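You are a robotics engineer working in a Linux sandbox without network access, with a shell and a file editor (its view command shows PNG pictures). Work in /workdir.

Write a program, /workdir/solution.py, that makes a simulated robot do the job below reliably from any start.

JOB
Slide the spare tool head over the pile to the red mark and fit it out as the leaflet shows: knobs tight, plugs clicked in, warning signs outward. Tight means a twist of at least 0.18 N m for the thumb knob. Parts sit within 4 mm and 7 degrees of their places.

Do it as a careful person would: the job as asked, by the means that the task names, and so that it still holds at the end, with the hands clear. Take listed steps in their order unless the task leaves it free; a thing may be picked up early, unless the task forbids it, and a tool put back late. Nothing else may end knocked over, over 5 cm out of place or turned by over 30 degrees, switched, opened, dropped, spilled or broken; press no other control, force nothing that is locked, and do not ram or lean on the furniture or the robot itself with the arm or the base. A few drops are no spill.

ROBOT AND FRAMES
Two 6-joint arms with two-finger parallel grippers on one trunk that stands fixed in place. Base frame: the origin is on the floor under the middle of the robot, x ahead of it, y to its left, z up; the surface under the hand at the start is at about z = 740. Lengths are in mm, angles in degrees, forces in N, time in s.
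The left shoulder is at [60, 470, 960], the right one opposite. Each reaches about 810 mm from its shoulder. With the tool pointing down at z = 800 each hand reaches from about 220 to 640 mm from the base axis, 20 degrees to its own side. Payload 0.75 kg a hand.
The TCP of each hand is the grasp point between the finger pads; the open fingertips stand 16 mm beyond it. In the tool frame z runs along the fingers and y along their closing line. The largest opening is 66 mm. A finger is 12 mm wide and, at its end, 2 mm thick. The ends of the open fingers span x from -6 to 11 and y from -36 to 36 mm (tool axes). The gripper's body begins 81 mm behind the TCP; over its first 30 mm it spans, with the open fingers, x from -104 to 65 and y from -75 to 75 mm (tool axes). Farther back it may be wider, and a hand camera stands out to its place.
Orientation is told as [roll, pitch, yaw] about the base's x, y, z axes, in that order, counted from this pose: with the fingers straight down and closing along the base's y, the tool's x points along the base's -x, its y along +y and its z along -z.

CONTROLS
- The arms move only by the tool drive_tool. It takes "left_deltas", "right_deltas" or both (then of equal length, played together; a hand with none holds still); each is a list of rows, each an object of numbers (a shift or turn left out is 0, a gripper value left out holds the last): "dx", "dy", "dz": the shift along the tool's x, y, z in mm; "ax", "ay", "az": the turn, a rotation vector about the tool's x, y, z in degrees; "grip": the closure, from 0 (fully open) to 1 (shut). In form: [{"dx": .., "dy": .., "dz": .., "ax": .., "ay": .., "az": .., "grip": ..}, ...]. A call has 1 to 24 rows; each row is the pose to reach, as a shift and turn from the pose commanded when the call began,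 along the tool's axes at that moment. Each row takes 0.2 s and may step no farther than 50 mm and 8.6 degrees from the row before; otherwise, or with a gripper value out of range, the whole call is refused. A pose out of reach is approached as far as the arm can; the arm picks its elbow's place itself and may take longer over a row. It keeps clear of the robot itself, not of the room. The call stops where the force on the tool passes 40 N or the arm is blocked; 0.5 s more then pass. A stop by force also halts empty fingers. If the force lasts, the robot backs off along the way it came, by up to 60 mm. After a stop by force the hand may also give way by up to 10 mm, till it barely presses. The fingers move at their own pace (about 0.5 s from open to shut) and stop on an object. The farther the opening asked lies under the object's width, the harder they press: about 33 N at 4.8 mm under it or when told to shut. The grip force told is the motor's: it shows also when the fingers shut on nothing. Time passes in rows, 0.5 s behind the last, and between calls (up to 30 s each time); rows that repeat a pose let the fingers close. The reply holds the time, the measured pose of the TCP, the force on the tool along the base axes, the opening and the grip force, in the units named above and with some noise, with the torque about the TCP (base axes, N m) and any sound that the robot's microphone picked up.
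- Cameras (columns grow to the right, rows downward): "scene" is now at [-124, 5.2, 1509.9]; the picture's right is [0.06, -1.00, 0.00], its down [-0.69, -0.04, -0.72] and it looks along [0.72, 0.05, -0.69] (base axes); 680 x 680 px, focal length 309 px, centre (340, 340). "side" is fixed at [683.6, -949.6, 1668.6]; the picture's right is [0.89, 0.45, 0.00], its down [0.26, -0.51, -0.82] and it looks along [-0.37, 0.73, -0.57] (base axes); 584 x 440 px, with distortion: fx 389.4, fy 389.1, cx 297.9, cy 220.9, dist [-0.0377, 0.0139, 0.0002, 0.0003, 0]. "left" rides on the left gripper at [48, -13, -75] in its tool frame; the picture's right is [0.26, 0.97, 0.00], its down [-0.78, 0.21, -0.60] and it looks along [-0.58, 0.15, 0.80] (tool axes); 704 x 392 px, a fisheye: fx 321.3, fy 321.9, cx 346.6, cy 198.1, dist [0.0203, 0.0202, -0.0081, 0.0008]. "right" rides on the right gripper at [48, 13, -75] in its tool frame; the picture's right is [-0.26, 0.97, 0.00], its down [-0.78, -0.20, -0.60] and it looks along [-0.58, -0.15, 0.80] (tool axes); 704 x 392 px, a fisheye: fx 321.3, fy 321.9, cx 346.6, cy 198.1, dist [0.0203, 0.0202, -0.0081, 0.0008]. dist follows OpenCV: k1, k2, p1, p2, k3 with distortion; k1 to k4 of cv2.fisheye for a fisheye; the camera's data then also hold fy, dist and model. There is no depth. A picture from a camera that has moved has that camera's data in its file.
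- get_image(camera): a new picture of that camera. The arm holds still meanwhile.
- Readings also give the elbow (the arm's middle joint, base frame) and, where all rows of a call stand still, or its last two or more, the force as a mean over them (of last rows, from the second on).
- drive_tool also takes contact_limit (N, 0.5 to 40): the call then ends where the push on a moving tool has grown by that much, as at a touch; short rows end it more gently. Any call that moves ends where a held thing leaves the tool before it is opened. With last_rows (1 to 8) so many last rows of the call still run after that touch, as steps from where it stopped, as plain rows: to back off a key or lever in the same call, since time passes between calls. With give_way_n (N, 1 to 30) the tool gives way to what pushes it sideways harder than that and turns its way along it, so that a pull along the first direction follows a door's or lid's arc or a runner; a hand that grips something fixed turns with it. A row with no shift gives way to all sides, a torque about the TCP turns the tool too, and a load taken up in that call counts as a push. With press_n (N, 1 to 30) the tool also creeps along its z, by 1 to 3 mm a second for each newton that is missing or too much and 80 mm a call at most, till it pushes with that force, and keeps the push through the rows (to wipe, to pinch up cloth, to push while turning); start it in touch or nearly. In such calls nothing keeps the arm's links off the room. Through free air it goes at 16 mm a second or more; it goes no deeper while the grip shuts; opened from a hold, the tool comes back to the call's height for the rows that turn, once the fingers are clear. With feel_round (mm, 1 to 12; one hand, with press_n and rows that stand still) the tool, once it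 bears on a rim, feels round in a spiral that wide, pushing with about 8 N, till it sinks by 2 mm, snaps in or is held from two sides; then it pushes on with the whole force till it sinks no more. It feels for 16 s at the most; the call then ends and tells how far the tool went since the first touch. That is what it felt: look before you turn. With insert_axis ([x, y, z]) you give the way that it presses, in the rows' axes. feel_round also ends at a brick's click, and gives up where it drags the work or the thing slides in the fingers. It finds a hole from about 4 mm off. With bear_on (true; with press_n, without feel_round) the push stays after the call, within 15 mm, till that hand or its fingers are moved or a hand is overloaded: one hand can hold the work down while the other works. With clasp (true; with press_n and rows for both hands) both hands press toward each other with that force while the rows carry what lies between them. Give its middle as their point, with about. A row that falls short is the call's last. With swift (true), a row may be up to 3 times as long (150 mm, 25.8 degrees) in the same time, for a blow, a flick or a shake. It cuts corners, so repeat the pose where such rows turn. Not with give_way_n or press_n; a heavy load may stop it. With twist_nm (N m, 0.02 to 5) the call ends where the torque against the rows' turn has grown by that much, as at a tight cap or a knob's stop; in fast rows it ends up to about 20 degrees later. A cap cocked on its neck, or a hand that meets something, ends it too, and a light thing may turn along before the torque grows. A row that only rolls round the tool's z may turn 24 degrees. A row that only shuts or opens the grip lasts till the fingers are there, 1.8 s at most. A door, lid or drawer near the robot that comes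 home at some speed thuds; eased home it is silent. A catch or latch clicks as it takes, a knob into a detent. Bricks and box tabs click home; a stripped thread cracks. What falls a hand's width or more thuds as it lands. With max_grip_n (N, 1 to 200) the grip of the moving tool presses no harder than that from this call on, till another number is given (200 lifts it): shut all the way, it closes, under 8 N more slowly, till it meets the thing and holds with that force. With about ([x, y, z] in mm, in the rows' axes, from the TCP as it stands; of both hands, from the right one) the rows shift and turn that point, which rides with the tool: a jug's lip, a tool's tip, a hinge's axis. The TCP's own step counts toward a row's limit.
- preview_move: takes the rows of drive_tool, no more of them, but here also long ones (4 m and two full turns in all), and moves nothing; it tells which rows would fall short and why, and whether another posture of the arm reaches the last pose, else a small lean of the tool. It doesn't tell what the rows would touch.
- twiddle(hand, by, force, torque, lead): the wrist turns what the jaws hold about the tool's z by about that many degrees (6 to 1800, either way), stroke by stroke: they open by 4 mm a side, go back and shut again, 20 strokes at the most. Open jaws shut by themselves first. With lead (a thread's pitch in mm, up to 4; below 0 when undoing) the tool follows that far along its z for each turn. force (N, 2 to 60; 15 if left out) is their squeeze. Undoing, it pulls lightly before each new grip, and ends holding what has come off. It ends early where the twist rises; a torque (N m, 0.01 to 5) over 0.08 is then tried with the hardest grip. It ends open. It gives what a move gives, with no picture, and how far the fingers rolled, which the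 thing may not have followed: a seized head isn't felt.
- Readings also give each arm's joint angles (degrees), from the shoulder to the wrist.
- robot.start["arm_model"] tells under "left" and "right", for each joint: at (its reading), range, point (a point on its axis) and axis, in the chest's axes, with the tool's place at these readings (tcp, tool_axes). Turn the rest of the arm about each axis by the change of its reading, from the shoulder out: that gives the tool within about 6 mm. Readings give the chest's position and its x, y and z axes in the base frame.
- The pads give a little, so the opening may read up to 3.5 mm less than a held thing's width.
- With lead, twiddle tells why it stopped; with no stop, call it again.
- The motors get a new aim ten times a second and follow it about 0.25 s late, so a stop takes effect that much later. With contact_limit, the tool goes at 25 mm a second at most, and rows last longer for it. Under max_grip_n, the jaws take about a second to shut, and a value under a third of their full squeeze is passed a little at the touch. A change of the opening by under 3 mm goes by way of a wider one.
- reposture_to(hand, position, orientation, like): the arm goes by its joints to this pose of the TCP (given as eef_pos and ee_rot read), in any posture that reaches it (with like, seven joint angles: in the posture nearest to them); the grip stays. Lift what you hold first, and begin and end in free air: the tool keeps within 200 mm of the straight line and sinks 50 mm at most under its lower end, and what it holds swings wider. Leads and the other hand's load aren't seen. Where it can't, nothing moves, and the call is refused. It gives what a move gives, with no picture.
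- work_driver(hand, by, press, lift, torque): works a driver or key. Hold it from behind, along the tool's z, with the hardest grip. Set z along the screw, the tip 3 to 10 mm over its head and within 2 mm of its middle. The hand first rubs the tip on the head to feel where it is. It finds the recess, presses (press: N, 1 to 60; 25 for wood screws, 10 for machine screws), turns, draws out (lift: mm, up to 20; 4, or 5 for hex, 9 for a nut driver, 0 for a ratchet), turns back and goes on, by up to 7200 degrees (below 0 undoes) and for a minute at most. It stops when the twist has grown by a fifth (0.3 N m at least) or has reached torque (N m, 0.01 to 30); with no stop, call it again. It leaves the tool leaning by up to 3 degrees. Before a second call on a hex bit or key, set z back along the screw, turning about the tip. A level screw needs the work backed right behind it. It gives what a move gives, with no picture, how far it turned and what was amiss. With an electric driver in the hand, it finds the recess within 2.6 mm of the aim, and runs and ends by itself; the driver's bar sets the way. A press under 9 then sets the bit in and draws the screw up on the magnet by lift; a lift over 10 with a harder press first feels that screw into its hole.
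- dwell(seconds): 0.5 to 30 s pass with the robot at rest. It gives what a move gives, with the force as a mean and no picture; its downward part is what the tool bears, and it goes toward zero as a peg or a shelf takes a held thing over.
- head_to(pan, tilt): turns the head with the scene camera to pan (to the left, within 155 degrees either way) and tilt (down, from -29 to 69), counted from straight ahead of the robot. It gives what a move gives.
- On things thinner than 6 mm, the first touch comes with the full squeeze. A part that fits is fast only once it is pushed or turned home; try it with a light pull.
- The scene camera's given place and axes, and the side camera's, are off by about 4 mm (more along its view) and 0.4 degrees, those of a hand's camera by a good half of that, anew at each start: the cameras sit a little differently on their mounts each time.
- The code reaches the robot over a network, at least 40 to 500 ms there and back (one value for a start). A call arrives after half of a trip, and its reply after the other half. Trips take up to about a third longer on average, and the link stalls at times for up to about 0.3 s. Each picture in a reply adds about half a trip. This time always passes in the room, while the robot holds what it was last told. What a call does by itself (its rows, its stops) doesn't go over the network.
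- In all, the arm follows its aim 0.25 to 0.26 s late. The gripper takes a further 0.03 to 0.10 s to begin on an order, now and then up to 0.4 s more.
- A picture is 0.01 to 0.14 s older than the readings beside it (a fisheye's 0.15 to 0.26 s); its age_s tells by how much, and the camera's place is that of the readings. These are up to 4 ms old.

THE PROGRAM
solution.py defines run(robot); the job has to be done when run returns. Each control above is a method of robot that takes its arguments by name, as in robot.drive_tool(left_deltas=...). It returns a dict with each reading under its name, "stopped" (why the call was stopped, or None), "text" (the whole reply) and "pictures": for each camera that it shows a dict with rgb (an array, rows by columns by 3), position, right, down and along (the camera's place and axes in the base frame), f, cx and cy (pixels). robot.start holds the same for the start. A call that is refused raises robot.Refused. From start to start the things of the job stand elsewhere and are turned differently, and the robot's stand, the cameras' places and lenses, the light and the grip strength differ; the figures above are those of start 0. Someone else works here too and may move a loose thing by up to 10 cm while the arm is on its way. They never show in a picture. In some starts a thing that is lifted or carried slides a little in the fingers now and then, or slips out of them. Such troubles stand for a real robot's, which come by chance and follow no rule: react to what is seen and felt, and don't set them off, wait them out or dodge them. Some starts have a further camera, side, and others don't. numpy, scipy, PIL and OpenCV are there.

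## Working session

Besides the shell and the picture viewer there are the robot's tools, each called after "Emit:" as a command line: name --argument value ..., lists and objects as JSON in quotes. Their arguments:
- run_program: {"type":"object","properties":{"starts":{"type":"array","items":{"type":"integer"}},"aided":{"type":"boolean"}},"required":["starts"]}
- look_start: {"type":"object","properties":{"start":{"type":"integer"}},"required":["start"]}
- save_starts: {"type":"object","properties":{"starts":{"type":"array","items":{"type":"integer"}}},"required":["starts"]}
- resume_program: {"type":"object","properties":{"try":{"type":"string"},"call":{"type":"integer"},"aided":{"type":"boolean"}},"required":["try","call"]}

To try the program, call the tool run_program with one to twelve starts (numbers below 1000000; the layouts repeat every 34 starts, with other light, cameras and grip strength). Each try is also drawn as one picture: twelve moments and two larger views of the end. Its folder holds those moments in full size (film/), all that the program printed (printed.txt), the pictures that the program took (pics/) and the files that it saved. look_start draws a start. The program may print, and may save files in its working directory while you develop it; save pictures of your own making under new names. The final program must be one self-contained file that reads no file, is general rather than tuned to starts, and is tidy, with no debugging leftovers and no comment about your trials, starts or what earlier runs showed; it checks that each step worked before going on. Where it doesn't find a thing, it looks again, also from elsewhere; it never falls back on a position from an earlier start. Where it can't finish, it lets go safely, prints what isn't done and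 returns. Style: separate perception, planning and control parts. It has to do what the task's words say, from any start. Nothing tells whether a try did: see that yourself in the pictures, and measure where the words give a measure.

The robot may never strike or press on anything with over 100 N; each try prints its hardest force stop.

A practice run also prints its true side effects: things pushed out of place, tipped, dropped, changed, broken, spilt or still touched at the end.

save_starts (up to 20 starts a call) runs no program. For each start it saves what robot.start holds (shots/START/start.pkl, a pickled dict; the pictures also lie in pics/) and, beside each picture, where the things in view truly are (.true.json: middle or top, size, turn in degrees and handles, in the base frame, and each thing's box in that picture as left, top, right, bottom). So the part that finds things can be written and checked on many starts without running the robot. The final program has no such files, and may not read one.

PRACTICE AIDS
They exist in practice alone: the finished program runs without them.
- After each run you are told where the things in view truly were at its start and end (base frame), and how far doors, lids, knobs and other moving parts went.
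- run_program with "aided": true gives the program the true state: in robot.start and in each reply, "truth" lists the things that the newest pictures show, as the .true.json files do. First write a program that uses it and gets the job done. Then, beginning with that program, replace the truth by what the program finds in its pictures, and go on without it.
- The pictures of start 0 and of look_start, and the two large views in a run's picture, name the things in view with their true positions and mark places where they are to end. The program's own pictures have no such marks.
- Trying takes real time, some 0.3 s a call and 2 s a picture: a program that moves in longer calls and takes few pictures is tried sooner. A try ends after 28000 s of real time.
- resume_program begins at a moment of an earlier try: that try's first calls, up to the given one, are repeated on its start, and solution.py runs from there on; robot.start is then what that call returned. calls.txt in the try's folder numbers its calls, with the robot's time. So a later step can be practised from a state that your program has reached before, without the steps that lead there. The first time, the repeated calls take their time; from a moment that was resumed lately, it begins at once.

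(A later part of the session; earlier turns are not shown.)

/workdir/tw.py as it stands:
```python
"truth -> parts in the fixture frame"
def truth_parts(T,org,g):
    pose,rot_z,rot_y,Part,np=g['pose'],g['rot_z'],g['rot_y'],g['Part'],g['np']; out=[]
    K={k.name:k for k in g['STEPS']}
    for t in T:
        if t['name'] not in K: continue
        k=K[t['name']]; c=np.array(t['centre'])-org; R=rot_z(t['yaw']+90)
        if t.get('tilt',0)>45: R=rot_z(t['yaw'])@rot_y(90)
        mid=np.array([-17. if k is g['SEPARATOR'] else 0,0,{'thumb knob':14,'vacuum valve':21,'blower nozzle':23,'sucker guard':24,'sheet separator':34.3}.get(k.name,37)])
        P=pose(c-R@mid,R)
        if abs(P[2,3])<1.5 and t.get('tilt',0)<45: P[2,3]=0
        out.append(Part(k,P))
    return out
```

```bash
cd /workdir && cat src/50_planning.py src/60_arm.py
```

```text
# =============================================================================
# Planning: where the hand can hold a part, and how it gets there
# =============================================================================

WAY_OUT = 45.0              # how far the open hand backs away from a part
CRUISE = 245.0              # the tool's height on long ways


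def clearance(points, things, enough, floor=0.0):
    """Least distance from the points to the table and the things, up to enough."""
    least = min(enough, points[:, 2].min() - floor)
    low, high = points.min(0), points.max(0)
    for body, where in things:
        reach, middle = max(least, 0.0), where[:3, :3] @ body.middle + where[:3, 3]
        if norm(middle - middle.clip(low, high)) > body.radius + reach:
            continue
        local = (points - where[:3, 3]) @ where[:3, :3]
        near = (np.abs(local - body.middle) < body.half + reach).all(1)
        if near.any():
            least = min(least, body.distance(local[near]).min())
    return least


class Stance:
    """The hand at a part: its pose, its opening, and the way it comes and goes."""

    def __init__(self, tool, opening, way_out, cost):
        self.tool, self.opening, self.way_out, self.cost = tool, opening, way_out, cost

    @property
    def outside(self):
        return shifted(self.tool, self.way_out)


class Planner:
    """Plans for one arm."""

    def __init__(self, side, calibration, bench):
        self.side, self.calibration, self.bench = side, calibration, bench
        self.linkage = calibration.linkage

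    def strain(self, tools):
        return self.linkage.strain(self.calibration.flange(tools))

    def room(self, tool, opening, things, load=None):
        """Clearance of the fingers with their load, and that of the palm and the forearm."""
        fingers = finger_skins(opening) if load is None else np.vstack([finger_skins(opening), load])
        frames = self.linkage.frames(self.linkage.joints(self.calibration.flange(tool)))
        forearm = apply(self.calibration.stand, np.linspace(frames[3][:3, 3], frames[5][:3, 3], 12))
        wide = things + [(LEAFLET, np.eye(4)), (TRUNK, self.bench.base)]
        return (clearance(apply(tool, fingers), things, 12.0),
                min(clearance(apply(tool, PALM_SKINS[self.side]), wide, 20.0),
                    clearance(forearm, things, 50.0) - 30))

    def _crowding(self, tools, opening, things):
        """The cost of coming near things at any of these poses."""
        fingers, palm = np.min([self.room(tool, opening, things) for tool in tools], axis=0)
        if fingers < 0.5 or palm < 2:
            return np.inf
        return max(0, 6 - fingers) / 2 + max(0, 14 - palm) / 4

    def stance(self, tool, width, lift, things, strain):
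        """The best opening and way out for a hold at this pose."""
        best = Stance(tool, width, 0 * UP, np.inf)
        held = self._crowding([tool, shifted(tool, lift)], width, things)
        for spare, price in ((16, 0.0), (10, 0.4), (6, 1.2)):
            if held + price + strain >= best.cost:
                break
            for k, way in enumerate((unit(UP - tool[:3, 2]), UP, -tool[:3, 2])):
                tools = np.array([shifted(tool, way * WAY_OUT * share) for share in (0, 0.5, 1)])
                cost = strain + price + 0.05 * k + 0.3 * self.strain(tools[-1])
                if cost + held < best.cost:
                    cost += max(held, self._crowding(tools, width + spare, things))
                    if cost < best.cost:
                        best = Stance(tool, width + spare, way * WAY_OUT, cost)
        return best

    def _raised(self, tool, height):
        flange = self.calibration.flange(shifted(tool, UP * max(0.0, height - tool[2, 3])))
        return self.calibration.unflange(self.linkage.pulled_in(flange, 8.0))

    def route(self, start, goal, opening, things, load=None):
        """Poses to pass through, joint by joint, on a clear way to the goal."""
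        def least_room(tools):
            joints = self.calibration.joints(np.array(tools))
            legs = [np.linspace(a, b, 2 + int(np.abs(b - a).max() / 1.5)) for a, b in zip(joints, joints[1:])]
            return min(min(self.room(self.calibration.tool(q), opening, things, load))
                       for q in np.vstack(legs))

        enough = min(min(self.room(tool, opening, things, load)) for tool in (start, goal)) - 1.0
        ways = []
        for height in (CRUISE, CRUISE + 60):
            up, over = self._raised(start, height), self._raised(goal, height)
            ways += [[up, over]]
            if height == CRUISE and norm(goal[:3, 3] - start[:3, 3]) < 150:
                ways[:0] = [[], [over], [up]]
        rooms = []
        for way in ways:
            rooms.append(least_room([start, *way, goal]))
            if rooms[-1] >= enough:
                break
        return ways[int(np.argmax(rooms))] + [goal]


class Station:
    """A part at one pose, and one arm's best stance there for each of its grasps."""

    def __init__(self, planner, kind, where, lift, things):
        self.planner, self.kind, self.lift, self.things = planner, kind, lift * UP, things
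        self.tools = where @ kind.symmetries[None] @ kind.grasps[:, None]
        flat = self.tools.reshape(-1, 4, 4)
        strains = (planner.strain(flat) + planner.strain(pose(self.lift) @ flat)) / 2
        self.strains = np.where(flat[:, 2, 2] < -0.1, strains, np.inf).reshape(self.tools.shape[:2])
        self.floor = self.strains.min(1)        # per grasp, what a stance costs at the least
        self._stances = {}

    def stance(self, grasp):
        if grasp not in self._stances:
            best = Stance(None, 0.0, None, np.inf)
            for i in np.argsort(self.strains[grasp]):
                if self.strains[grasp, i] >= best.cost:
                    break
                stance = self.planner.stance(self.tools[grasp, i], self.kind.widths[grasp], self.lift,
                                             self.things, self.strains[grasp, i])
                best = min(best, stance, key=lambda s: s.cost)
            self._stances[grasp], self.floor[grasp] = best, best.cost
        return self._stances[grasp]


class Transfer:
    """The cheapest way for one of the arms to bring a part from one pose to another.

    takes and puts hold a station for each arm. The cost is inf where there is no way.
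    """

    def __init__(self, takes, puts):
        self.cost = np.inf
        options = [(take.kind.costs[g] + take.floor[g] + put.floor[g], g, take, put)
                   for take, put in zip(takes, puts) for g in range(len(take.floor))]
        for floor, g, take, put in sorted(options, key=lambda option: option[0]):
            if floor >= self.cost:
                break
            cost = take.kind.costs[g] + put.stance(g).cost
            if cost + take.floor[g] < self.cost and cost + take.stance(g).cost < self.cost:
                self.side, self.grasp = take.planner.side, g
                self.take, self.put = take.stance(g), put.stance(g)
                self.place = self.put.tool @ inverse(take.kind.grasps[g])
                self.cost = cost + self.take.cost

    @staticmethod
    def floor(takes, puts):
        return min((take.kind.costs + take.floor + put.floor).min() for take, put in zip(takes, puts))


def stations(planners, part, where, lift):
    things = planners[0].bench.things(part)
    return [Station(planner, part.kind, where, lift, things) for planner in planners]


def free_spots(bench, part):
    """Clear places on the table, before the robot, where the part can be stood."""
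    things = bench.things(part)
    yaws = (0,) if part.kind.round else (0, -40, 40, -90, 90)
    for x, y, yaw in itertools.product(range(300, 460, 30), range(-300, 301, 40), yaws):
        spot = pose(apply(bench.base, (x, y, 0)) * (1, 1, 0), rot_z(yaw))
        if clearance(apply(spot, part.kind.skin), things, 30.0, floor=-np.inf) >= 30:
            yield spot


def plan_delivery(planners, part, seat):
    """The transfers that bring a part to a seat, if need be by way of the table, and their cost."""
    kind, bench = part.kind, planners[0].bench
    start = stations(planners, part, part.pose, 30)
    end = stations(planners, part, shifted(bench.seat(kind, seat), kind.short * UP),
                   kind.entry + 8 - kind.short)
    best = [Transfer(start, end)]
    cost = best[0].cost
    if cost > kind.relay + 3:
        spots = [stations(planners, part, spot, 30) for spot in free_spots(bench, part)]
        for spot in sorted(spots, key=lambda s: Transfer.floor(start, s) + Transfer.floor(s, end))[:60]:
            if kind.relay + Transfer.floor(start, spot) + Transfer.floor(spot, end) < cost - 0.5:
                hops = [Transfer(start, spot), Transfer(spot, end)]
                if kind.relay + hops[0].cost + hops[1].cost < cost:
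                    best, cost = hops, kind.relay + hops[0].cost + hops[1].cost
    return best, cost


def plan_step(planners, kind):
    """Share the loose parts of a kind among its free seats: (part, seat, transfers) of the first."""
    bench = planners[0].bench
    parts, seats = bench.loose(kind), bench.free_seats(kind)
    plans = {(part, seat): plan_delivery(planners, part, seat) for part in parts for seat in seats}

    def cost(pairing):
        return min(plans[pairing][1], 1000.0)

    shares = [list(zip(some, order)) for some in itertools.permutations(parts)
              for order in itertools.permutations(seats)]
    first = min(min(shares, key=lambda share: sum(map(cost, share))), key=cost, default=None)
    return (*first, plans[first][0]) if first and cost(first) < 1000 else None


def plan_slide(planners, distance):
    """The arm, and its stance, that can move the head's handle by a distance along y."""
    bench = planners[0].bench
    things = [thing for thing in bench.things() if thing[0] is not HEAD]
    ends = [[Station(planner, GRIP, shifted(bench.head, HANDLE + (0, y, 3)), 5, things) for planner in planners]
            for y in (0, distance)]
    return Transfer(*ends)


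def holding(kind, place, hold, tool):
    """The tool's pose that puts a held part at a place; for a round part, the one next to tool."""
    if not kind.round:
        return place @ inverse(hold)
    axes = aligning((tool @ hold)[:3, 2], place[:3, 2]) @ tool[:3, :3]
    return pose(place[:3, 3] - axes @ hold[:3, 3], axes)


def centred(hold, kind, grasp):
    """The part's pose in the tool's frame once the shutting fingers have centred it."""
    across = min((symmetry @ kind.grasps[grasp] for symmetry in kind.symmetries),
                 key=lambda tool: norm(turn_vector(hold @ tool)))
    pinch = apply(hold @ across, PINCH)
    twist = np.r_[0, -pinch[1], 0, turn_vector(aligning((hold @ across)[:3, 1], vec(0, 1, 0)))]
    return nudged(hold, twist, pinch)


# =============================================================================
# Control: one arm
# =============================================================================

class Trouble(Exception):
    """Something did not go as planned; the step may be tried again."""


class Arm:
    """Moves one arm in the fixture's frame, allowing for the sag and play of its joints."""

    SAG = vec(0, 2.5, 0.9, 0, 2.5, 0)                   # degrees per metre of lever
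    PLAY, PLAY_BY_LEVER = vec(0.12, 0, 0.35, 0, 0, 0), vec(0, 1.8, 0, 0, 0, 0)
    STIFFNESS = vec(100, 280, 500, 20, 55, 20)          # N m per radian

    def __init__(self, robot, side):
        self.robot, self.side, self.reading = robot, side, robot.start
        model = robot.start["arm_model"][side]
        self.linkage = Linkage(vec(*robot.start["chest position"]) + model["point"][1])
        axes = self.linkage.jacobian(self.linkage.joints(self.read_tool))[3:].T
        self.senses = np.sign((np.delete(model["axis"], 2, 0) * axes).sum(1))
        camera = View(robot.start["pictures"][side]).read_pose
        self.calibration = Calibration(self.linkage, inverse(self.read_tool) @ camera)
        self.command = self.read_tool       # the pose that the robot was last told, in its base frame
        self.drift = np.eye(4)              # what the last picture added to the calibration
        self.closure = 0.0

    # -- readings ----------------------------------------------------------------

    def read(self, name):
        return self.reading[f"{self.side}_{name}"]

    @property
    def read_tool(self):
        axes = Rotation.from_euler("xyz", self.read("ee_rot"), degrees=True).as_matrix() @ DOWNWARD
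        return pose(self.read("eef_pos"), axes)

    @property
    def joints(self):
        """The joint angles as read, sharpened by the finer reading of the tool's pose."""
        joints = np.delete(self.read("joint angles"), 2) * self.senses
        weights = vec(0.4, 0.4, 0.4, 1, 1, 1)
        slope = self.linkage.jacobian(joints) * weights[:, None]
        miss = twist_between(self.linkage.tool(joints), self.read_tool) * weights
        return joints + np.linalg.solve(slope.T @ slope + np.eye(6), slope.T @ miss)

    @property
    def tool(self):
        return self.drift @ self.calibration.tool(self.joints)

    @property
    def width(self):
        return self.read("width")

    def picture(self):
        """A view from the hand's camera, posed by the calibration."""
        picture = self.robot.get_image(camera=self.side)["pictures"][self.side]
        view = View(picture, self.width)
        view.joints = self.linkage.joints(view.read_pose @ inverse(self.calibration.read_mount))
        view.pose = self.drift @ self.calibration.camera(view.joints)
        view.mount = self.calibration.seen_mount
        return view

    # -- commands ----------------------------------------------------------------

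    def _slack(self, joints, force=0 * UP):
        """How far each joint's aim leads it at rest under a force, and its play about that."""
        levers = self.linkage.jacobian(joints)[:3] * np.degrees(0.001)
        give = np.degrees(force @ levers / self.STIFFNESS)
        return self.SAG * levers[2] + give, self.PLAY - self.PLAY_BY_LEVER * levers[2]

    def _aim(self, joints, sense=0.0, force=0 * UP):
        """The command under which the joints, moving in this sense, come to rest here."""
        lead, play = self._slack(joints, force)
        return self.linkage.tool(joints + lead + play * sense)

    def _joints_for(self, tools):
        return self.calibration.joints(inverse(self.drift) @ np.array(tools))

    def drive(self, aims, **options):
        """Run through the commands, a row or more for each. False if the robot stopped short."""
        poses, last = [], self.command
        for aim in aims:
            step = twist_between(last, aim)
            count = 1 + int(max(norm(step[:3]) / 49, norm(step[3:]) / 8.5))
            poses += [blend(last, aim, (i + 1) / count) for i in range(count)]
            last = aim
        for first in range(0, len(poses), 24):
            steps = [inverse(self.command) @ p for p in poses[first:first + 24]]
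            rows = [dict(zip(("dx", "dy", "dz", "ax", "ay", "az", "grip"),
                             map(float, np.r_[step[:3, 3], turn_vector(step), self.closure])))
                    for step in steps]
            self.reading = self.robot.drive_tool(**{f"{self.side}_deltas": rows}, **options)
            if self.reading["stopped"] or "out of reach" in self.reading["text"]:
                self.command = self.read_tool
                return False
            self.command = poses[first:first + 24][-1]
        return True

    def anchor(self, tool):
        """Go to a pose by the joints; from then on the command is known."""
        joints = self._joints_for(tool)
        self.command = self._aim(joints)
        angles = Rotation.from_matrix(self.command[:3, :3] @ DOWNWARD).as_euler("xyz", degrees=True)
        self.reading = self.robot.reposture_to(
            hand=self.side, position=self.command[:3, 3].tolist(), orientation=angles.tolist(),
            like=self.read("joint angles"))

    def travel(self, tools, pace=45.0, **options):
        """Pass through the poses, joint by joint, at pace mm a row."""
        aims, last = [], self.joints
        for joints in self._joints_for(tools):
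            change = joints - last
            sweep = self.linkage.jacobian(last + change / 2) @ change
            count = 1 + int(max(norm(sweep[:3]) / pace, norm(sweep[3:]) / 8))
            sense = (change / 0.1).clip(-1, 1)
            aims += [self._aim(last + change * (i + 1) / count, sense) for i in range(count)]
            last = joints
        return self.drive(aims + aims[-1:] * 2, **options)

    def line(self, goal, pace=12.0, **options):
        """Go to a pose in a straight line."""
        start = self.tool
        count = 1 + int(norm(goal[:3, 3] - start[:3, 3]) / pace)
        return self.travel([blend(start, goal, (i + 1) / count) for i in range(count)], **options)

    def glide(self, shift, point=PINCH, pace=8.0, **options):
        """Shift a point of the tool in a straight line, and leave the commanded turn as it is.

        This is the arm's steadiest motion. The rows are found by trying them on a model
        of the joints, each of which rests until its aim has crossed its play.
        """
        command, joints, start = self.command, self.joints, apply(self.tool, point)
        lead, play = self._slack(joints)
        ahead = self.linkage.joints(command) - joints
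        low, high = np.minimum(lead - play, ahead), np.maximum(lead + play, ahead)
        low[3:] = high[3:] = ahead[3:]
        aims, count = [], 1 + int(norm(shift) / pace)
        for i in range(count):
            for _ in range(90):
                aim = self.linkage.joints(command)
                rest = joints.clip(aim - high, aim - low)
                miss = start + shift * (i + 1) / count - apply(self.drift @ self.calibration.tool(rest), point)
                if norm(miss) < 0.05 or self.linkage.stretch(command) > self.linkage.FULL_STRETCH:
                    break
                command = shifted(command, 0.35 * miss @ self.calibration.stand[:3, :3])
            aims.append(command)
            joints = rest
        return self.drive(aims + aims[-1:], **options)

    def settle(self, goal, point, slack, tries=6):
        """Glide till a point of the tool is within slack (along x, y and z) of the goal."""
        for attempt in range(tries + 1):
            miss = goal - apply(self.tool, point)
            if norm(miss / slack) <= 1 or attempt == tries or attempt > 1 and norm(miss) > 3:
                return norm(miss / slack) <= 1
            if not self.glide(miss, point):
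                raise Trouble(f"the {self.side} hand met something")

    def press(self, force, rows=4):
        """Bear on what the tool touches with about this force; 0 takes all strain off the joints."""
        joints = self.joints
        sense = np.sign(force @ self.linkage.jacobian(joints)[:3])
        aim = self._aim(joints, sense, force)
        return self.drive([blend(self.command, aim, min(1.0, (i + 1) / 2)) for i in range(rows)])

    def set_opening(self, width, squeeze=None):
        """Open or shut the fingers where the hand stands."""
        self.closure = float(np.clip(1 - width / OPENING, 0, 1))
        options = {"max_grip_n": squeeze} if squeeze else {}
        self.drive([self.command] * 2, **options)
```

```bash
cd /workdir && cat src/70_hand.py e1.py e2.py; cat build.py
```

```text
# =============================================================================
# Control: a hand that looks, takes, carries and fits parts
# =============================================================================

class Hand(Arm):
    """An arm with its camera and planner, and the part that it holds."""

    def __init__(self, robot, side, bench):
        super().__init__(robot, side)
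        self.bench, self.planner = bench, Planner(side, self.calibration, bench)
        self.outward = 1 if side == "left" else -1
        self.part, self.hold = None, None       # the held part and its pose in the tool's frame

    # -- looking and moving about ------------------------------------------------

    def look(self, things=None):
        """Take a picture, and learn from the fixture in it where the hand truly is."""
        self._follow()
        view = self.picture()
        things = things or self.bench.fixture()
        screens = [thing for thing in self.bench.things() if all(thing[0] is not t[0] for t in things)]
        view.fit = fit_camera(view, things, screens, self.calibration.doubt(view.joints))
        if view.fit:
            self.calibration.learn(view.joints, view.pose, view.fit.covariance)
            self.drift = view.pose @ inverse(self.calibration.camera(view.joints))
        return view

    def _follow(self):
        if self.part:
            self.part.pose = self.tool @ self.hold

    def go(self, goal):
        """Travel to a pose by a clear way."""
        load = apply(self.hold, self.part.kind.skin) if self.part else None
        route = self.planner.route(self.tool, goal, self.width, self.bench.things(self.part), load)
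        if norm(goal[:3, 3] - self.tool[:3, 3]) > 60:
            self.drift = np.eye(4)
        if not self.travel(route):
            raise Trouble(f"the {self.side} hand was stopped on its way")

    @property
    def rest(self):
        return self.bench.base @ pose((330, self.outward * 500, 1060), leaning(self.outward * 5, 10))

    def park(self):
        if norm(self.tool[:3, 3] - self.rest[:3, 3]) > 40:
            self.go(self.rest)

    def back_off(self, stance):
        self.press(0 * UP, 2)
        self.set_opening(stance.opening)
        self.part = None
        self.line(shifted(self.tool, stance.way_out))

    # -- the head ------------------------------------------------------------------

    def slide(self, stance, distance):
        """Take the head's red handle and move it along its rails."""
        self.set_opening(stance.opening)
        self.go(stance.outside)
        self.look()
        self.line(stance.tool)
        self.settle(apply(stance.tool, PINCH), PINCH, vec(1, 1, 3))
        self.set_opening(0, 20)
        start = apply(self.tool, PINCH)
        self.settle(start + (0, distance, 0), PINCH, vec(3, 0.4, 3))
        self.bench.head = shifted(self.bench.head, (apply(self.tool, PINCH) - start) * (0, 1, 0))
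        self.back_off(stance)

    # -- taking ----------------------------------------------------------------------

    def take(self, part, transfer):
        kind, stance = part.kind, transfer.take
        self.set_opening(stance.opening)
        self.go(stance.outside)
        view = self.look()
        where, fit = fit_standing(view, part, self.bench.things(part))
        if fit.support < 0.35:
            raise Trouble(f"the {kind.name} is not where it was")
        shift = twist_between(part.pose, where) * (1, 1, 0, 0, 0, 1)
        where = nudged(part.pose, shift, part.pose[:3, 3])
        tool, part.pose = where @ inverse(part.pose) @ stance.tool, where
        self.line(tool)
        self.settle(apply(tool, PINCH), PINCH, vec(0.8, 0.8, 1.5))
        self.set_opening(0, 200)
        if not -4 < self.width - kind.widths[transfer.grasp] < 2:
            self.back_off(stance)
            raise Trouble(f"the fingers missed the {kind.name}")
        self.part, self.hold = part, centred(inverse(self.tool) @ part.pose, kind, transfer.grasp)
        self.glide(30 * UP)
        self.watch_hold()

    def watch_hold(self):
        """See how the part lies between the fingers."""
        kind = self.part.kind
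        if self.width < kind.widths.min() - 3:
            raise Trouble(f"the {kind.name} slipped out")
        self.hold, fit = fit_held(self.look(), kind, self.hold, self.bench.things(self.part))
        self._follow()

    # -- fitting ---------------------------------------------------------------------

    def bring(self, place, tool, height):
        """Carry the part till it hangs straight, at a height over its place."""
        kind = self.part.kind
        for attempt in range(4):
            goal = shifted(holding(kind, place, self.hold, tool), height * UP + kind.lead_in)
            if attempt == 0:
                self.go(shifted(goal, 6 * UP))
            elif norm(twist_between(self.tool, goal)[3:]) > 1.2:
                self.line(shifted(goal, 3 * UP))
            else:
                break
            self.watch_hold()

    def height_over(self, place):
        tip = self.part.kind.tip
        return (apply(self.tool @ self.hold, tip) - apply(place, tip))[2]

    def lower(self, place, height, aside=0 * UP, pace=5):
        tip = self.part.kind.tip
        goal = apply(place, tip) + height * UP + aside
        return self.glide(goal - apply(self.tool @ self.hold, tip), apply(self.hold, tip), pace)

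    def enter(self, place):
        """Set the part's tip into its hole, or onto its stud."""
        kind = self.part.kind
        for aside in SEARCH:
            over = apply(place, kind.tip) + (kind.entry + 2.5) * UP + aside
            self.settle(over, apply(self.hold, kind.tip), vec(0.4, 0.4, 1.2))
            self.watch_hold()
            self.settle(over, apply(self.hold, kind.tip), vec(0.4, 0.4, 1.2))
            self.lower(place, kind.entry - 5, aside, pace=3)
            if self.height_over(place) < kind.entry - 2.8:
                return
        raise Trouble(f"the {kind.name} did not go in")


SEARCH = [0 * UP] * 2 + [radius * rot_z(angle)[:, 0] for radius, count in ((0.9, 6), (1.8, 9))
                         for angle in np.arange(count) * 360 / count]
# experiment harness (dev only)
import os,pickle,sys,time,traceback
sys.path.insert(0,'/workdir')
from tw import truth_parts
np.set_printoptions(suppress=True,precision=2,linewidth=170)
N=[0]; _log=open('log.txt','w')
def log(*a): print(*a,file=_log,flush=True)
def f2(x): return np.array2string(np.array(x,float),precision=1,separator=' ')
def snd(r): return [l[:150] for l in r['text'].split('\n') if l and not l.startswith(('left_','right_','time_s','chest','head pan','stops so far','left joints','right joints'))]
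def save(v,tag,**extra):
    os.makedirs('cap',exist_ok=True); N[0]+=1
    pickle.dump(dict(rgb=v.rgb,focal=v.focal,centre=v.centre,warp=v.warp,pose=v.pose,mount=v.mount,width=v.width,**extra),open(f'cap/{N[0]:03d}_{tag}.pkl','wb')); return N[0]
def wrap_(owner,name,after):
    f=getattr(owner,name) if not isinstance(owner,dict) else owner[name]
    def g(*a,**k):
        r=f(*a,**k); after(r,*a,**k); return r
    if isinstance(owner,dict): owner[name]=g
    else: setattr(owner,name,g)
G=globals(); LAST={}
def _held(r,v,kind,hold,screens):
    h,f=r; p=pose(apply(inverse(hold),PINCH)); n=save(v,'held',kind=kind.name,where=v.tool@h,things=[w for b,w in screens[:1]])
    log(f'   [{n}] held',f2(twist_between(hold@p,h@p)),round(f.support,2),f.count,'cam',v.fit and (round(v.fit.support,2),v.fit.count,f2(v.fit.spread[:3]*10)),'w',v.width)
wrap_(G,'fit_held',_held)
def _stand(r,v,part,screens,**k):
    w,f=r; n=save(v,'pre',kind=part.kind.name,where=w); log(f'   [{n}] pre',f2(twist_between(part.pose,w)),round(f.support,2),f.count,'cam',v.fit and (round(v.fit.support,2),v.fit.count))
wrap_(G,'fit_standing',_stand)
def _drive(r,a,*x,**k):
    s=snd(a.reading)
    if s: log('   !',a.side,a.reading['time_s'],s)
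wrap_(Arm,'drive',_drive)
def _lower(r,a,place,h,*x,**k):
    t=a.part.kind.tip; log('   lower to',round(h,1),f2(apply(a.tool@a.hold,t)-apply(place,t)),a.read('wrist_force'))
wrap_(Hand,'lower',_lower)
def look_pose(arm,target,R,dist,mix=.4):
    m=arm.calibration.seen_mount; c=m[:3,3]; d=unit(m[:3,2]*(1-mix)-unit(c)*mix)
    return pose(np.array(target)-R@(c+d*dist),R)
def which_start(robot):
    import glob
    for f in glob.glob('/workdir/shots/*/start.pkl'):
        s=pickle.load(open(f,'rb'))
        if np.abs(np.array(s['left_eef_pos'])-robot.start['left_eef_pos']).max()<1 and np.abs(np.array(s['right_eef_pos'])-robot.start['right_eef_pos']).max()<1: return int(f.split('/')[-2])
def setup(robot,sides=('left','right')):
    from truth import things
    s=int(os.getcwd().split('start')[-1])%34 if 'start' in os.getcwd() else which_start(robot)
    T=things(s); h=[t for t in T if t['name']=='spare tool head'][0]; org=np.array([h['centre'][0]+1,h['centre'][1]-1,740.])
    B=Bench(pose(-org)); B.parts=truth_parts(T,org,globals()); H={}
    for side in('left','right'):
        a=H[side]=Hand(robot,side,B); a.calibration.start_from(B.base); a.calibration.covariance[6,6]=a.calibration.covariance[7,7]=25; a.calibration.covariance[11,11]=.3
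        a.anchor(B.base@pose((330,a.outward*400,1060),leaning(-a.outward*15,10)))
    for side in sides:
        a=H[side]; C=a.calibration; V=[]; sg=a.outward
        for tgt,daz,lean,dist in(((0,0,100),0,5,260),((-20,sg*90,100),35,0,220),((0,-sg*40,100),-35,20,200),((-20,sg*60,100),-40,-10,240),((10,0,100),40,25,170),((-30,sg*40,100),0,-5,170)):
            R=leaning(heading(vec(*tgt)-C.shoulder)+sg*daz,lean); T=a.planner._raised(look_pose(a,tgt,R,dist),200)
            a.go(T); v=a.look(); save(v,'cal'); a.drift=np.eye(4); V.append(v)
        for _ in range(2):
            ms=[]
            for v in V:
                v.mount=C.mount if _==0 else C.seen_mount; m,sup=fit_mount(v); ms.append(twist_between(C.mount,m))
            C.seen_mount=nudged(C.mount,np.median(ms,0),C.mount[:3,3])
        log(side,[v.fit and round(v.fit.support,2) for v in V],C.errors[:6],np.median(ms,0),np.std(ms,0))
        a.park()
    return B,H,org
def truth_now(a,org,name):
    r=a.robot.get_image(camera=a.side); T=r.get('truth') or []
    if isinstance(T,dict): T=T.get('things',T)
    return [(t['name'],f2(np.array(t['centre'])-org),t.get('yaw'),t.get('tilt')) for t in T if t['name'] in name]
def run(robot):
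    B,H,org=setup(robot); P=[h.planner for h in H.values()]
    t=plan_slide(P,-40); last=H[t.side]; last.slide(t.take,-40); log('slid',B.head[1,3],truth_now(last,org,['spare tool head']))
    try:
      for k in STEPS:
        for _ in k.seats:
            part,n,ts=plan_step(P,k)
            if len(ts)>1: log('relay skipped'); break
            t=ts[0]; a=H[t.side]; seat=B.seat(k,n); log('==',k.name,n,t.side,'lean',round(angle_between(t.put.tool[:3,2],-UP)),'t',a.reading['time_s'])
            if a is not last: last.park()
            last=a
            a.take(part,t); place=t.place.copy(); place[:3,3]=seat[:3,3]
            a.bring(place,t.put.tool,k.entry+4)
            if k is KNOB:
                over=seat[:3,3]+(k.entry+2.5)*UP; a.settle(over,a.hold[:3,3],vec(.4,.4,1.2)); a.lower(place,k.entry-5,pace=3); a.watch_hold(); a.press(-4*UP); log('  pressed',a.height_over(place))
                for i in range(3):
                    a.reading=robot.twiddle(hand=a.side,by=720,force=15,torque=.25,lead=1.0); log(f2(apply(a.tool@a.hold,k.tip)-seat[:3,3]),a.reading['time_s'],snd(a.reading),truth_now(a,org,['thumb knob']))
                    if 'tight' in a.reading['text']: break
                a.part=None; a.command=a._aim(a.joints); a.closure=1-a.width/66; a.line(shifted(a.tool,40*UP)); a.anchor(shifted(a.tool,20*UP))
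            else:
                a.enter(place); a.watch_hold(); log('   IN bias',f2(apply(a.tool@a.hold,k.tip)-apply(place,k.tip)),'ray',f2(unit(apply(a.hold,k.tip)-a.calibration.seen_mount[:3,3])@a.tool[:3,:3].T))
                for h in ([k.entry/2] if k.entry>25 else [])+[k.short]: a.lower(place,h)
                if k in(VALVE,NOZZLE,GUARD):
                    for F in(8,15,22):
                        a.press(-F*UP); log('  press',F,round(a.height_over(place),1),a.read('wrist_force'))
                        if 'click' in a.reading['text']: break
                a.watch_hold(); a.back_off(t.put)
            part.pose=seat; part.seat=n; v=a.look()
            w,f=fit_thing(v,part.thing,B.things(part)+v.fingers(),np.diag([1,1,5,2,2,2.]),part.middle,twist_grid((np.eye(6)[2]*1.5,10))); log(f"   [{save(v,'after',kind=k.name,where=w)}] after",f2(twist_between(seat,w)),round(f.support,2),truth_now(a,org,[k.name,'spare tool head']))
      last.park()
    except Exception: log(traceback.format_exc())
import glob,sys
def source(): return ''.join(open(f).read() for f in sorted(glob.glob('/workdir/src/*.py')))
def load(g):
    for f in sorted(glob.glob('/workdir/src/*.py')): exec(compile(open(f).read(),f,'exec'),g)
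if __name__=='__main__':
    s=source()
    for f in sys.argv[1:]: s+='\n'+open(f).read()
    open('/workdir/solution.py','w').write(s.rstrip('\n')+'\n'); print(len(s.split('\n')),'lines')
```

```bash
cd /workdir && cat pb.py | head -120; cat pb.json; echo; cat fb.py | head -110; cat fb.json
```

```text
"bundle adjustment of part dimensions on close views"
from dev import *
import dev
def sucker(p,c):
    shell,band,rubber=c
    return Body(2.0).lathe([(p['cup'],0,rubber),(p['cup'],p['lip'],rubber),(p['neck'],p['zneck'],'brass'),(p['neck'],p['z1'],shell),(p['lead'],p['z1'],shell),(p['shank'],p['z2'],shell),(p['shank'],p['zs'],shell),(p['flange'],p['zs'],shell),(p['flange'],p['zf']-p['cf'],shell),(p['flange']-p['cf'],p['zf'],shell),(p['grip'],p['zf'],shell),(p['grip'],p['b0'],band),(p['grip'],p['b1'],shell),(p['grip'],p['top']-p['cz'],shell),(p['grip']-p['cr'],p['top'],shell),(p['spot'],p['zspot'],'brass')])
def plug(p,colour):
    return Body(1.5).lathe([(p['tip'],0,'bronze'),(p['stem'],p['ztip'],'bronze'),(p['stem'],p['zs'],colour),(p['r'],p['zs'],colour),(p['r'],p['top']-p['cz'],colour),(p['r']-p['cr'],p['top'],colour),(p['spot'],p['zspot'],'dark')])
def knob(p):
    return Body(1.5).lathe([(p['foot'],0,'dark'),(p['foot'],p['zf'],'dark'),(p['neck'],p['zf'],'dark'),(p['neck'],p['z1'],'dark'),(p['r'],p['z1'],'dark'),(p['r'],p['z2'],'dark'),(p['rt'],p['top'],'lid')])
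def sep(p):
    b=Body(2.5); w=p['w']; x0,x1,x2,x3,z0,z1,z2,z3=[p[k] for k in 'x0 x1 x2 x3 z0 z1 z2 z3'.split()]
    for xs,zs in(((x1,x3),(z2,z3)),((x1,x2),(z1,z2)),((x0,x2),(z0,z1))): b.box(xs,(-w,w),zs,'yellow',edges=False)
    b.strip([(x3,z2),(x3,z3),(x1,z3),(x1,z1),(x0,z1),(x0,z0),(x2,z0),(x2,z2)],w).circle(0,0,z3,p['hole'])
    b.box((p['p0'],p['p1']),(-p['pw'],p['pw']),(0,z0),'dark').lathe([(p['kr'],p['k0'],'dark'),(p['kr'],p['k1'],'dark')],p['kx'],0)
    return b.lines([(x1-.1,y,z) for y,z in((p['sw'],p['s0']),(p['sw'],p['s1']),(-p['sw'],p['s1']),(-p['sw'],p['s0']))],True)
def guide(p): return Body(2.5).box((-p['a'],p['a']),(-p['b'],p['b']),(p['z0'],p['top']),'dark').box((-p['c'],p['c']),(-p['d'],p['d']),(p['foot'],p['z0']),'dark')
def guard(p):
    b=Body(3.0).box((-p['t'],p['t']),(-p['w'],p['w']),(p['foot'],p['top']),'dark')
    for s in(1,-1): b.lines([(-p['t']-.1,s*y,z) for y,z in((p['y0'],p['z0']),(p['y1'],p['z0']),(p['y1'],p['z1']),(p['y0'],p['z1']))],True)
    return b
S=dict(lip=.6,neck=3.8,zneck=7,z1=11.5,z2=16.6,zs=44.5,zf=49,cf=1,b0=62.5,b1=67.2,top=73.4,cz=1.4,cr=1.2,spot=4.1,zspot=73.6)
M={'forwarding sucker':(lambda p:sucker(p,('pale','green','green')),dict(S,cup=11.3,lead=7.3,shank=12,flange=16.5,grip=11)),
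'lifting sucker':(lambda p:sucker(p,('dark',)*3),dict(S,cup=8.5,lead=4.3,shank=9,flange=13.5,grip=8)),
'vacuum valve':(lambda p:plug(p,'blue'),dict(tip=1.8,stem=3.2,ztip=2,zs=20,r=11.8,top=42.3,cz=2,cr=1.5,spot=6.9,zspot=42.4)),
'blower nozzle':(lambda p:plug(p,'brass'),dict(tip=1.8,stem=3.2,ztip=2,zs=22.2,r=7.55,top=45.5,cz=2,cr=1.5,spot=4.5,zspot=45.6)),
'thumb knob':(knob,dict(foot=9.6,zf=4,neck=7.2,z1=15,r=14.7,z2=26.5,rt=13.5,top=28)),
'sheet separator':(sep,dict(w=12,x0=-46.3,x1=-16,x2=-13,x3=11.7,z0=3,z1=6,z2=65.5,z3=68.4,hole=3.7,p0=-45,p1=-10.5,pw=13,kr=9.2,k0=8.4,k1=16,kx=-34,sw=2.5,s0=21.6,s1=55)),
'rear guide':(guide,dict(a=8.6,b=12.4,z0=52.8,top=73.4,c=3.4,d=9.5,foot=0)),
'sucker guard':(guard,dict(t=2,w=44.7,top=47.3,y0=5.3,y1=32.8,z0=16,z1=44.3,foot=0))}
if os.path.exists('pb.json'):
    for k,p in json.load(open('pb.json')).items(): M[k][1].update({a:b for a,b in p.items() if a in M[k][1]})
def solve(name,V,HV=(),quiet=False):
    make,p=M[name]; p=dict(p); keys=list(p); p0=np.array([p[k] for k in keys],float); th=p0.copy(); kind=KINDS[name]
    groups=sorted({v.group for v in V}); nk=len(keys); racked=name in('rear guide','sucker guard')
    gsig=np.array([3,3,.25,1.5 if racked else .02,1.5 if racked else .02,.02 if kind.round else 3]); vsig=np.array([.35,.35,.35,.08,.08,.08]); hsig=np.array([3,3,3,3,5,.02 if kind.round else 3])
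    g={k:np.zeros(6) for k in groups}; c=[np.zeros(6) for v in V]; h=[np.zeros(6) for v in HV]; W={v.group:v.start for v in V}
    N=nk+6*len(groups)+6*len(V)+6*len(HV); sig=np.r_[np.full(nk,1.0),np.tile(gsig,len(groups)),np.tile(vsig,len(V)),np.tile(hsig,len(HV))]
    for reach in(3,3,2,2,1.5,1.5,1.5):
        body=make(dict(zip(keys,th))); alts=[make(dict(zip(keys,th+1e-4*e))) for e in np.eye(nk)]
        A=np.diag(sig**-2.); b=-np.r_[th-p0,np.concatenate([g[k] for k in groups]),np.concatenate(c+h)]/sig**2; res=[]; sup=[]
        for i,v in enumerate(list(V)+list(HV)):
            held=i>=len(V)
            if held: w=nudged(v.d['where'],h[i-len(V)],apply(v.d['where'],kind.middle))
            else: w=nudged(W[v.group],g[v.group],W[v.group][:3,3]); v.pose=nudged(v.pose0,c[i],v.pose0[:3,3])
            v.w=w; e=apply(inverse(w),v.eye); P,T=body.outline(e); Pw=apply(w,P); Tw=T@w[:3,:3].T
            keep=v.shows(v.project(Pw))&(np.abs((unit(Pw-v.eye)*Tw).sum(1))<.97)&~hidden(v.eye,Pw,[(body,w)],-.15)&~hidden(v.eye,Pw,v.screens+v.fingers(),1.)
            if keep.sum()<10: sup.append(0); continue
            Pw,Tw=Pw[keep],Tw[keep]; px,n=edge_normals(v,Pw,Tw); off,wt=nearest_edges(v,px,n,reach)
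            pull=np.stack([((v.project(Pw+.1*a)-px)*n).sum(1)*10 for a in np.eye(3)],1); J=np.zeros((len(Pw),N))
            for j,alt in enumerate(alts):
                Q=alt.outline(e)[0]
                if len(Q)==len(P): J[:,j]=(((Q-P)[keep]/1e-4).clip(-3,3)@w[:3,:3].T*pull).sum(1)
            def tw(piv): return np.c_[pull,np.radians(np.cross(Pw-piv,pull))]
            o=nk+6*len(groups)+6*i
            if held: J[:,o:o+6]=tw(apply(w,kind.middle))
            else: k=nk+6*groups.index(v.group); J[:,k:k+6]=tw(w[:3,3]); J[:,o:o+6]=-tw(v.eye)
            t=wt/(1+(off/(.45*reach))**2)**2; A+=J.T@(J*t[:,None]); b+=J.T@(t*off); res.append((off,wt)); sup.append(np.mean(wt*(abs(off)<1)))
        d=np.linalg.solve(A,b); th+=d[:nk]
        for j,k in enumerate(groups): g[k]=g[k]+d[nk+6*j:nk+6*j+6]
        o=nk+6*len(groups); c=[x+d[o+6*i:o+6*i+6] for i,x in enumerate(c)]; o+=6*len(V); h=[x+d[o+6*i:o+6*i+6] for i,x in enumerate(h)]
    off,wt=map(np.concatenate,zip(*res)); sd=np.sqrt(np.diag(np.linalg.inv(A)))[:nk]; m=abs(off)<1
    print(name,'rms %.3f sup %.3f'%(np.sqrt((wt*off**2)[m].sum()/wt[m].sum()),np.mean(sup)),'z',[round(float(g[k][2]),2) for k in groups],'cam',np.std(c,0)[:3]); print('  ',' '.join(f'{k}={x:.2f}'+('?' if s>.25 else '') for k,x,s in zip(keys,th,sd)))
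    return dict(zip(keys,map(float,th))),body
def data(name):
    V=[]
    for s in(9,13,3):
        from truth import things
        from tw import truth_parts
        T=things(s); hd=[t for t in T if t['name']=='spare tool head'][0]; org=np.array([hd['centre'][0]+1,hd['centre'][1]-1,740.]); B=Bench(pose(-org)); B.parts=truth_parts(T,org,globals())
        W=[v for v in caps(f'019_start{s}','close') if v.d['kind']==name]
        if len(W)<3: continue
        part=min(B.parts,key=lambda p:norm(p.pose[:3,3]-W[0].d['where'][:3,3])); ds=[]
        for v in W: v.group=s; v.pose0=v.pose.copy(); v.screens=B.things(part); ds.append(twist_between(part.pose,fit_standing(v,part,v.screens)[0]))
        for v in W: v.start=nudged(part.pose,np.median(ds,0)*(1,1,0,0,0,1),part.pose[:3,3])
        V+=W
    return V
if __name__=='__main__':
    out={}
    for name in M:
        out[name],body=solve(name,data(name))
    json.dump(out,open('pb.json','w'))
{"forwarding sucker": {"lip": 0.7672086482903676, "neck": 4.130467775160839, "zneck": 5.762193584573141, "z1": 12.49281751430213, "z2": 17.70667794909324, "zs": 46.81454161807733, "zf": 50.564736711687694, "cf": 0.6445138643667677, "b0": 63.794485256401195, "b1": 68.9343495938664, "top": 72.98819818156636, "cz": 1.3679139637052837, "cr": 1.0900631679668606, "spot": 4.268990576699877, "zspot": 73.27565829321783, "cup": 12.008779345561367, "lead": 8.26537334065581, "shank": 12.502020509144923, "flange": 17.025966997974006, "grip": 11.71074344849615}, "lifting sucker": {"lip": 1.075439878727591, "neck": 3.9541587713137534, "zneck": 5.725014623264738, "z1": 12.458401123280085, "z2": 17.560267051314188, "zs": 46.68805295090073, "zf": 50.730107528226775, "cf": 0.8349768457568251, "b0": 64.00008377257542, "b1": 69.0002294498386, "top": 72.83206434218602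, "cz": 1.1930601038458815, "cr": 0.9140610005827995, "spot": 3.957083403025834, "zspot": 73.59573751221826, "cup": 8.9545166620485, "lead": 5.20439643708392, "shank": 9.422968724611207, "flange": 13.975294675332446, "grip": 8.659581197565986}, "vacuum valve": {"tip": 2.780899999253541, "stem": 3.9096283017080227, "ztip": 2.191318695932578, "zs": 19.349976728224245, "r": 12.099875261084614, "top": 41.76680111334762, "cz": 1.9544190492117193, "cr": 1.1815198746750484, "spot": 7.386860558175579, "zspot": 42.06519528985856}, "blower nozzle": {"tip": 2.5030256585804667, "stem": 3.8567789638957537, "ztip": 2.37615281001746, "zs": 23.71309102915222, "r": 8.050024680640215, "top": 46.09123601879133, "cz": 1.5383816750657904, "cr": 1.006774875476408, "spot": 4.916664813989657, "zspot": 46.483088162446904}, "thumb knob": {"foot": 10.02944227003843, "zf": 4.205225835520268, "neck": 7.536207889290147, "z1": 15.240156227599138, "r": 14.989061625392067, "z2": 25.690048622281957, "rt": 12.974244160742263, "top": 28.302098233177098}, "sheet separator": {"w": 11.824969724613219, "x0": -44.66502873294933, "x1": -16.281358353517852, "x2": -13.120864889781265, "x3": 10.858381242698744, "z0": 4.978801664092618, "z1": 7.129354037773064, "z2": 64.87971405647747, "z3": 68.63405639085225, "hole": 3.879753737041785, "p0": -44.34212968192649, "p1": -9.553581167816194, "pw": 12.977673646737404, "kr": 9.40820715636737, "k0": 8.632631149629306, "k1": 15.80954730020483, "kx": -33.98685645564216, "sw": 3.1297513276336684, "s0": 22.24401944584781, "s1": 54.76942538494847}, "rear guide": {"a": 8.600325185515747, "b": 12.58757139992591, "z0": 52.07891127370584, "top": 73.09127269782665, "c": 3.74167315312798, "d": 9.570078097976024, "foot": -0.00013964611446333128}, "sucker guard": {"t": 1.846525995649276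, "w": 44.87190450037728, "top": 47.010698751436635, "y0": 6.099942641971705, "y1": 32.104424576260215, "z0": 15.35876962258231, "z1": 42.91125520320251, "foot": -0.0001994443881890413}}
"bundle adjustment of the fixture"
from dev import *
def head(p):
    h=Body(4.0); T,C=p['T'],p['C']
    h.box((p['x0'],p['x1']),(-p['w'],p['w']),(p['U'],T),'plate')
    h.box((p['c0'],p['c1']),(-p['cw'],p['cw']),(p['U'],C),'plate',edges=False).rectangle((p['c0'],p['c1']),(-p['cw'],p['cw']),C)
    h.circle(p['vx'],-p['vy'],C,p['vr'])
    h.lathe([(p['hn'],C,'steel'),(p['hn'],p['h0'],'steel'),(p['hb'],p['h0'],'red'),(p['hr'],p['h1'],'red'),(p['hr'],p['h2'],'red'),(p['ht'],p['h3'],'red')],p['hx'],p['hy'])
    h.lines([(p['p0'],p['pw'],p['pz']),(p['p1'],0,p['pz']),(p['p0'],-p['pw'],p['pz'])],True)
    for s in(1,-1):
        for n in 'fln': h.circle(p[n+'x'],s*p[n+'y'],T,p[n+'r'])
        h.rectangle((p['g0'],p['g1']),(s*p['g2'],s*p['g3']),T)
        h.lathe([(p['sr'],T,'steel'),(p['sr'],p['S'],'steel')],p['sx'],s*p['sy'])
        x,a,b,y0,y1,y2,z=[p[k] for k in('kx','ka','kb','ky0','ky1','ky2','kz')]
        U=[(x-b,y0),(x-a,y0),(x-a,y1),(x+a,y1),(x+a,y0),(x+b,y0),(x+b,y2),(x-b,y2)]
        for xs,ys in(((x-b,x-a),(y0,y1)),((x+a,x+b),(y0,y1)),((x-b,x+b),(y1,y2))): h.box(xs,(s*ys[0],s*ys[1]),(T,z),'dark',edges=False)
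        for zz in(T,z): h.lines([(u,s*v,zz) for u,v in U],True)
        for u,v in U: h.lines([(u,s*v,T),(u,s*v,z)])
    return h
def frame(p):
    f=Body(9.0); m=p['m']; ac=lambda h:(m-h,m+h)
    f.box((p['b0'],p['b1']),ac(p['bw']),(0,p['bz']),'grey').box((p['q0'],p['q1']),ac(p['qw']),(p['bz'],p['qz']),'paper').box((p['t0'],p['t1']),ac(p['tw']),(p['tz0'],p['tz1']),'paper')
    for s in(1,-1): f.box((p['o0'],p['o1']),(m+s*p['o2'],m+s*p['o3']),(p['bz'],p['oz']),'grey')
    for x in(31,62): f.box((x-5,x+5),ac(182),(91,101),'steel',edges=False)
    f.step=4.0; f.lines([(p['m1'],p['my']+p['mw'],p['tz1']+.2),(p['m0'],p['my'],p['tz1']+.2),(p['m1'],p['my']-p['mw'],p['tz1']+.2)]); f.step=9.
    return f.box((p['r0'],p['r1']),(p['r2'],p['r3']),(0,p['rz']),'wood').box((p['u0'],p['u1']),(p['u2'],p['u3']),(0,p['uz']),'wood')
PH=dict(T=99.8,C=111.7,x0=-70.1,x1=16.3,w=140.2,U=86.5,c0=15.8,c1=78.8,cw=55.2,vx=46,vy=30,vr=3.9,hn=5.5,h0=123,hb=9,hr=11.3,h1=126,h2=148,ht=9,h3=151,hx=46.2,hy=30,p0=71,p1=84,pw=6,pz=113.5,fx=-8,fy=74,fr=13.2,lx=-10,ly=24,lr=10.2,nx=-58,ny=22,nr=3.9,g0=-20.1,g1=-11.7,g2=112.8,g3=133.3,sr=2.8,S=115.7,sx=-58.1,sy=86,kx=-36,ka=2.7,kb=6.8,ky0=38,ky1=46,ky2=50.2,kz=113.6)
PF=dict(m=-20,b0=-89.6,b1=96.6,bw=203.8,bz=9.3,q0=-65.1,q1=50,qw=170.5,qz=45.2,t0=78,t1=101,tw=199,tz0=107,tz1=112.2,o0=19.6,o1=97.5,o2=182.2,o3=197.8,oz=106.1,m0=85,m1=100,my=-40,mw=8,r0=-19.8,r1=100.6,r2=-440.6,r3=-270.3,rz=14.8,u0=-130.3,u1=90.5,u2=230.2,u3=401,uz=26.5)
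if os.path.exists('fb.json'): a,b=json.load(open('fb.json')); PH.update(a); PF.update(b)
if __name__=='__main__':
    V=[v for v in caps('018') if int(v.name[:3])<=32]+caps('019','cal')+caps('019','close')[::2]
    for v in V: v.pose0=v.pose.copy(); v.slid=not('cal' in v.name or 'close' in v.name); v.own=[(KINDS[v.d['kind']].body,v.d['where'])] if 'kind' in v.d else []
    keys=list(PH)+list(PF); nh=len(PH); p0=np.array(list(PH.values())+list(PF.values())+[-40.13]); th=p0.copy(); nk=len(th); c=[np.zeros(6) for v in V]; N=nk+6*len(V)
    sig=np.r_[np.full(nk,1.5),np.tile([.6,.6,.6,.12,.12,.12],len(V))]
    for k,s in dict(x0=.02,T=.02,m=.3).items(): sig[keys.index(k)]=s
    th[keys.index('x0')]=p0[keys.index('x0')]=-70; th[keys.index('T')]=p0[keys.index('T')]=100
    for reach in(4,3,2,1.5,1.5):
        mk=lambda t:(head(dict(zip(keys,t))),frame(dict(zip(keys,t)))); base=mk(th); alts=[head(dict(zip(keys,th+1e-4*e))) if j<nh else frame(dict(zip(keys,th+1e-4*e))) for j,e in enumerate(np.eye(nk)[:-1])]
        A=np.diag(sig**-2.); b=-np.r_[th-p0,np.concatenate(c)]/sig**2; res=[]
        for i,v in enumerate(V):
            v.pose=nudged(v.pose0,c[i],v.pose0[:3,3]); W=[pose((0,th[-1]*v.slid,0)),np.eye(4)]; things=list(zip(base,W))
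            for part,(body,w) in enumerate(things):
                e=apply(inverse(w),v.eye); P,T=body.outline(e); Pw=apply(w,P)
                keep=v.shows(v.project(Pw))&(np.abs((unit(Pw-v.eye)*T).sum(1))<.97)&~hidden(v.eye,Pw,things,-.15)&~hidden(v.eye,Pw,v.own+v.fingers(),2.)
                if keep.sum()<10: continue
                Pw,Tw=Pw[keep],T[keep]; px,n=edge_normals(v,Pw,Tw); off,wt=nearest_edges(v,px,n,reach)
                pull=np.stack([((v.project(Pw+.1*a)-px)*n).sum(1)*10 for a in np.eye(3)],1); J=np.zeros((len(Pw),nk+6))
                for j in(range(nh) if part==0 else range(nh,nk-1)):
                    Q=alts[j].outline(e)[0]
                    if len(Q)==len(P): J[:,j]=(((Q-P)[keep]/1e-4).clip(-3,3)*pull).sum(1)
                if part==0 and v.slid: J[:,nk-1]=pull[:,1]
                J[:,nk:]=-np.c_[pull,np.radians(np.cross(Pw-v.eye,pull))]; idx=np.r_[:nk,nk+6*i:nk+6*i+6]
                t=wt/(1+(off/(.45*reach))**2)**2; A[np.ix_(idx,idx)]+=J.T@(J*t[:,None]); b[idx]+=J.T@(t*off); res.append((off,wt))
        d=np.linalg.solve(A,b); th+=d[:nk]; c=[x+d[nk+6*i:nk+6*i+6] for i,x in enumerate(c)]
        off,wt=map(np.concatenate,zip(*res)); m=abs(off)<1; print('rms %.3f sup %.3f'%(np.sqrt((wt*off**2)[m].sum()/wt[m].sum()),np.mean(wt*m)),np.mean(c,0),np.std(c,0))
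    sd=np.sqrt(np.diag(np.linalg.inv(A)))[:nk]; print(' '.join(f'{k}={x:.2f}'+('?' if s>.2 else '') for k,x,s in zip(keys+['slid'],th,sd)))
    json.dump([dict(zip(keys[:nh],th[:nh])),dict(zip(keys[nh:],th[nh:-1]))],open('fb.json','w'))
[{"T": 99.98663292718578, "C": 111.85342853309206, "x0": -70.00025414867987, "x1": 15.839818894563962, "w": 140.01864543309017, "U": 86.0612848451325, "c0": 16.045645757802507, "c1": 78.79278636131711, "cw": 54.839704389280826, "vx": 46.00900602759889, "vy": 29.984107700330515, "vr": 4.339750571160043, "hn": 6.953817440377863, "h0": 122.251568569964, "hb": 10.149696817469982, "hr": 11.865967866039764, "h1": 126.26854720218677, "h2": 147.5929566647179, "ht": 8.85058180839929, "h3": 152.15825468276165, "hx": 46.10534028118239, "hy": 29.932313451915558, "p0": 70.29174481593654, "p1": 84.82835377123966, "pw": 4.054548058653517, "pz": 114.60433031434536, "fx": -8.009177604622884, "fy": 74.03687658495605, "fr": 13.420942859535305, "lx": -10.036561604060402, "ly": 24.016147721472567, "lr": 10.428087580583018, "nx": -57.98809653503193, "ny": 21.997684114725303, "nr": 4.260150880709327, "g0": -20.87010384518279, "g1": -11.142108710106486, "g2": 112.16418545243786, "g3": 133.91257923973643, "sr": 2.3394813892394755, "S": 114.79639948136209, "sx": -58.30066890814626, "sy": 86.01457770014174, "kx": -36.01985245467696, "ka": 2.8232088510048765, "kb": 7.3640175698522015, "ky0": 38.164748614233645, "ky1": 46.29989401893961, "ky2": 50.86724154422487, "kz": 113.86204092028964}, {"m": -19.97679870097414, "b0": -89.40936530209267, "b1": 95.4682020344713, "bw": 204.02216499988958, "bz": 9.792856370672139, "q0": -64.9014836231944, "q1": 50.707248405813594, "qw": 170.02434578868093, "qz": 45.61012264850096, "t0": 78.32719382641882, "t1": 100.26506109440251, "tw":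 198.1643494121979, "tz0": 108.02283821733336, "tz1": 112.61973324776393, "o0": 18.781508716546284, "o1": 99.32844643829847, "o2": 182.75137700343103, "o3": 197.228878196977, "oz": 107.19428453026927, "m0": 83.34086844464144, "m1": 99.46307202289549, "my": -40.209258860208486, "mw": 8.961780521127944, "r0": -20.05377912600289, "r1": 99.89256386219382, "r2": -440.22629873027665, "r3": -270.2815474687977, "rz": 15.534582823100916, "u0": -130.19248537282837, "u1": 89.35629577462745, "u2": 230.210371790167, "u3": 400.4834678153235, "uz": 27.754377336126392}]
```

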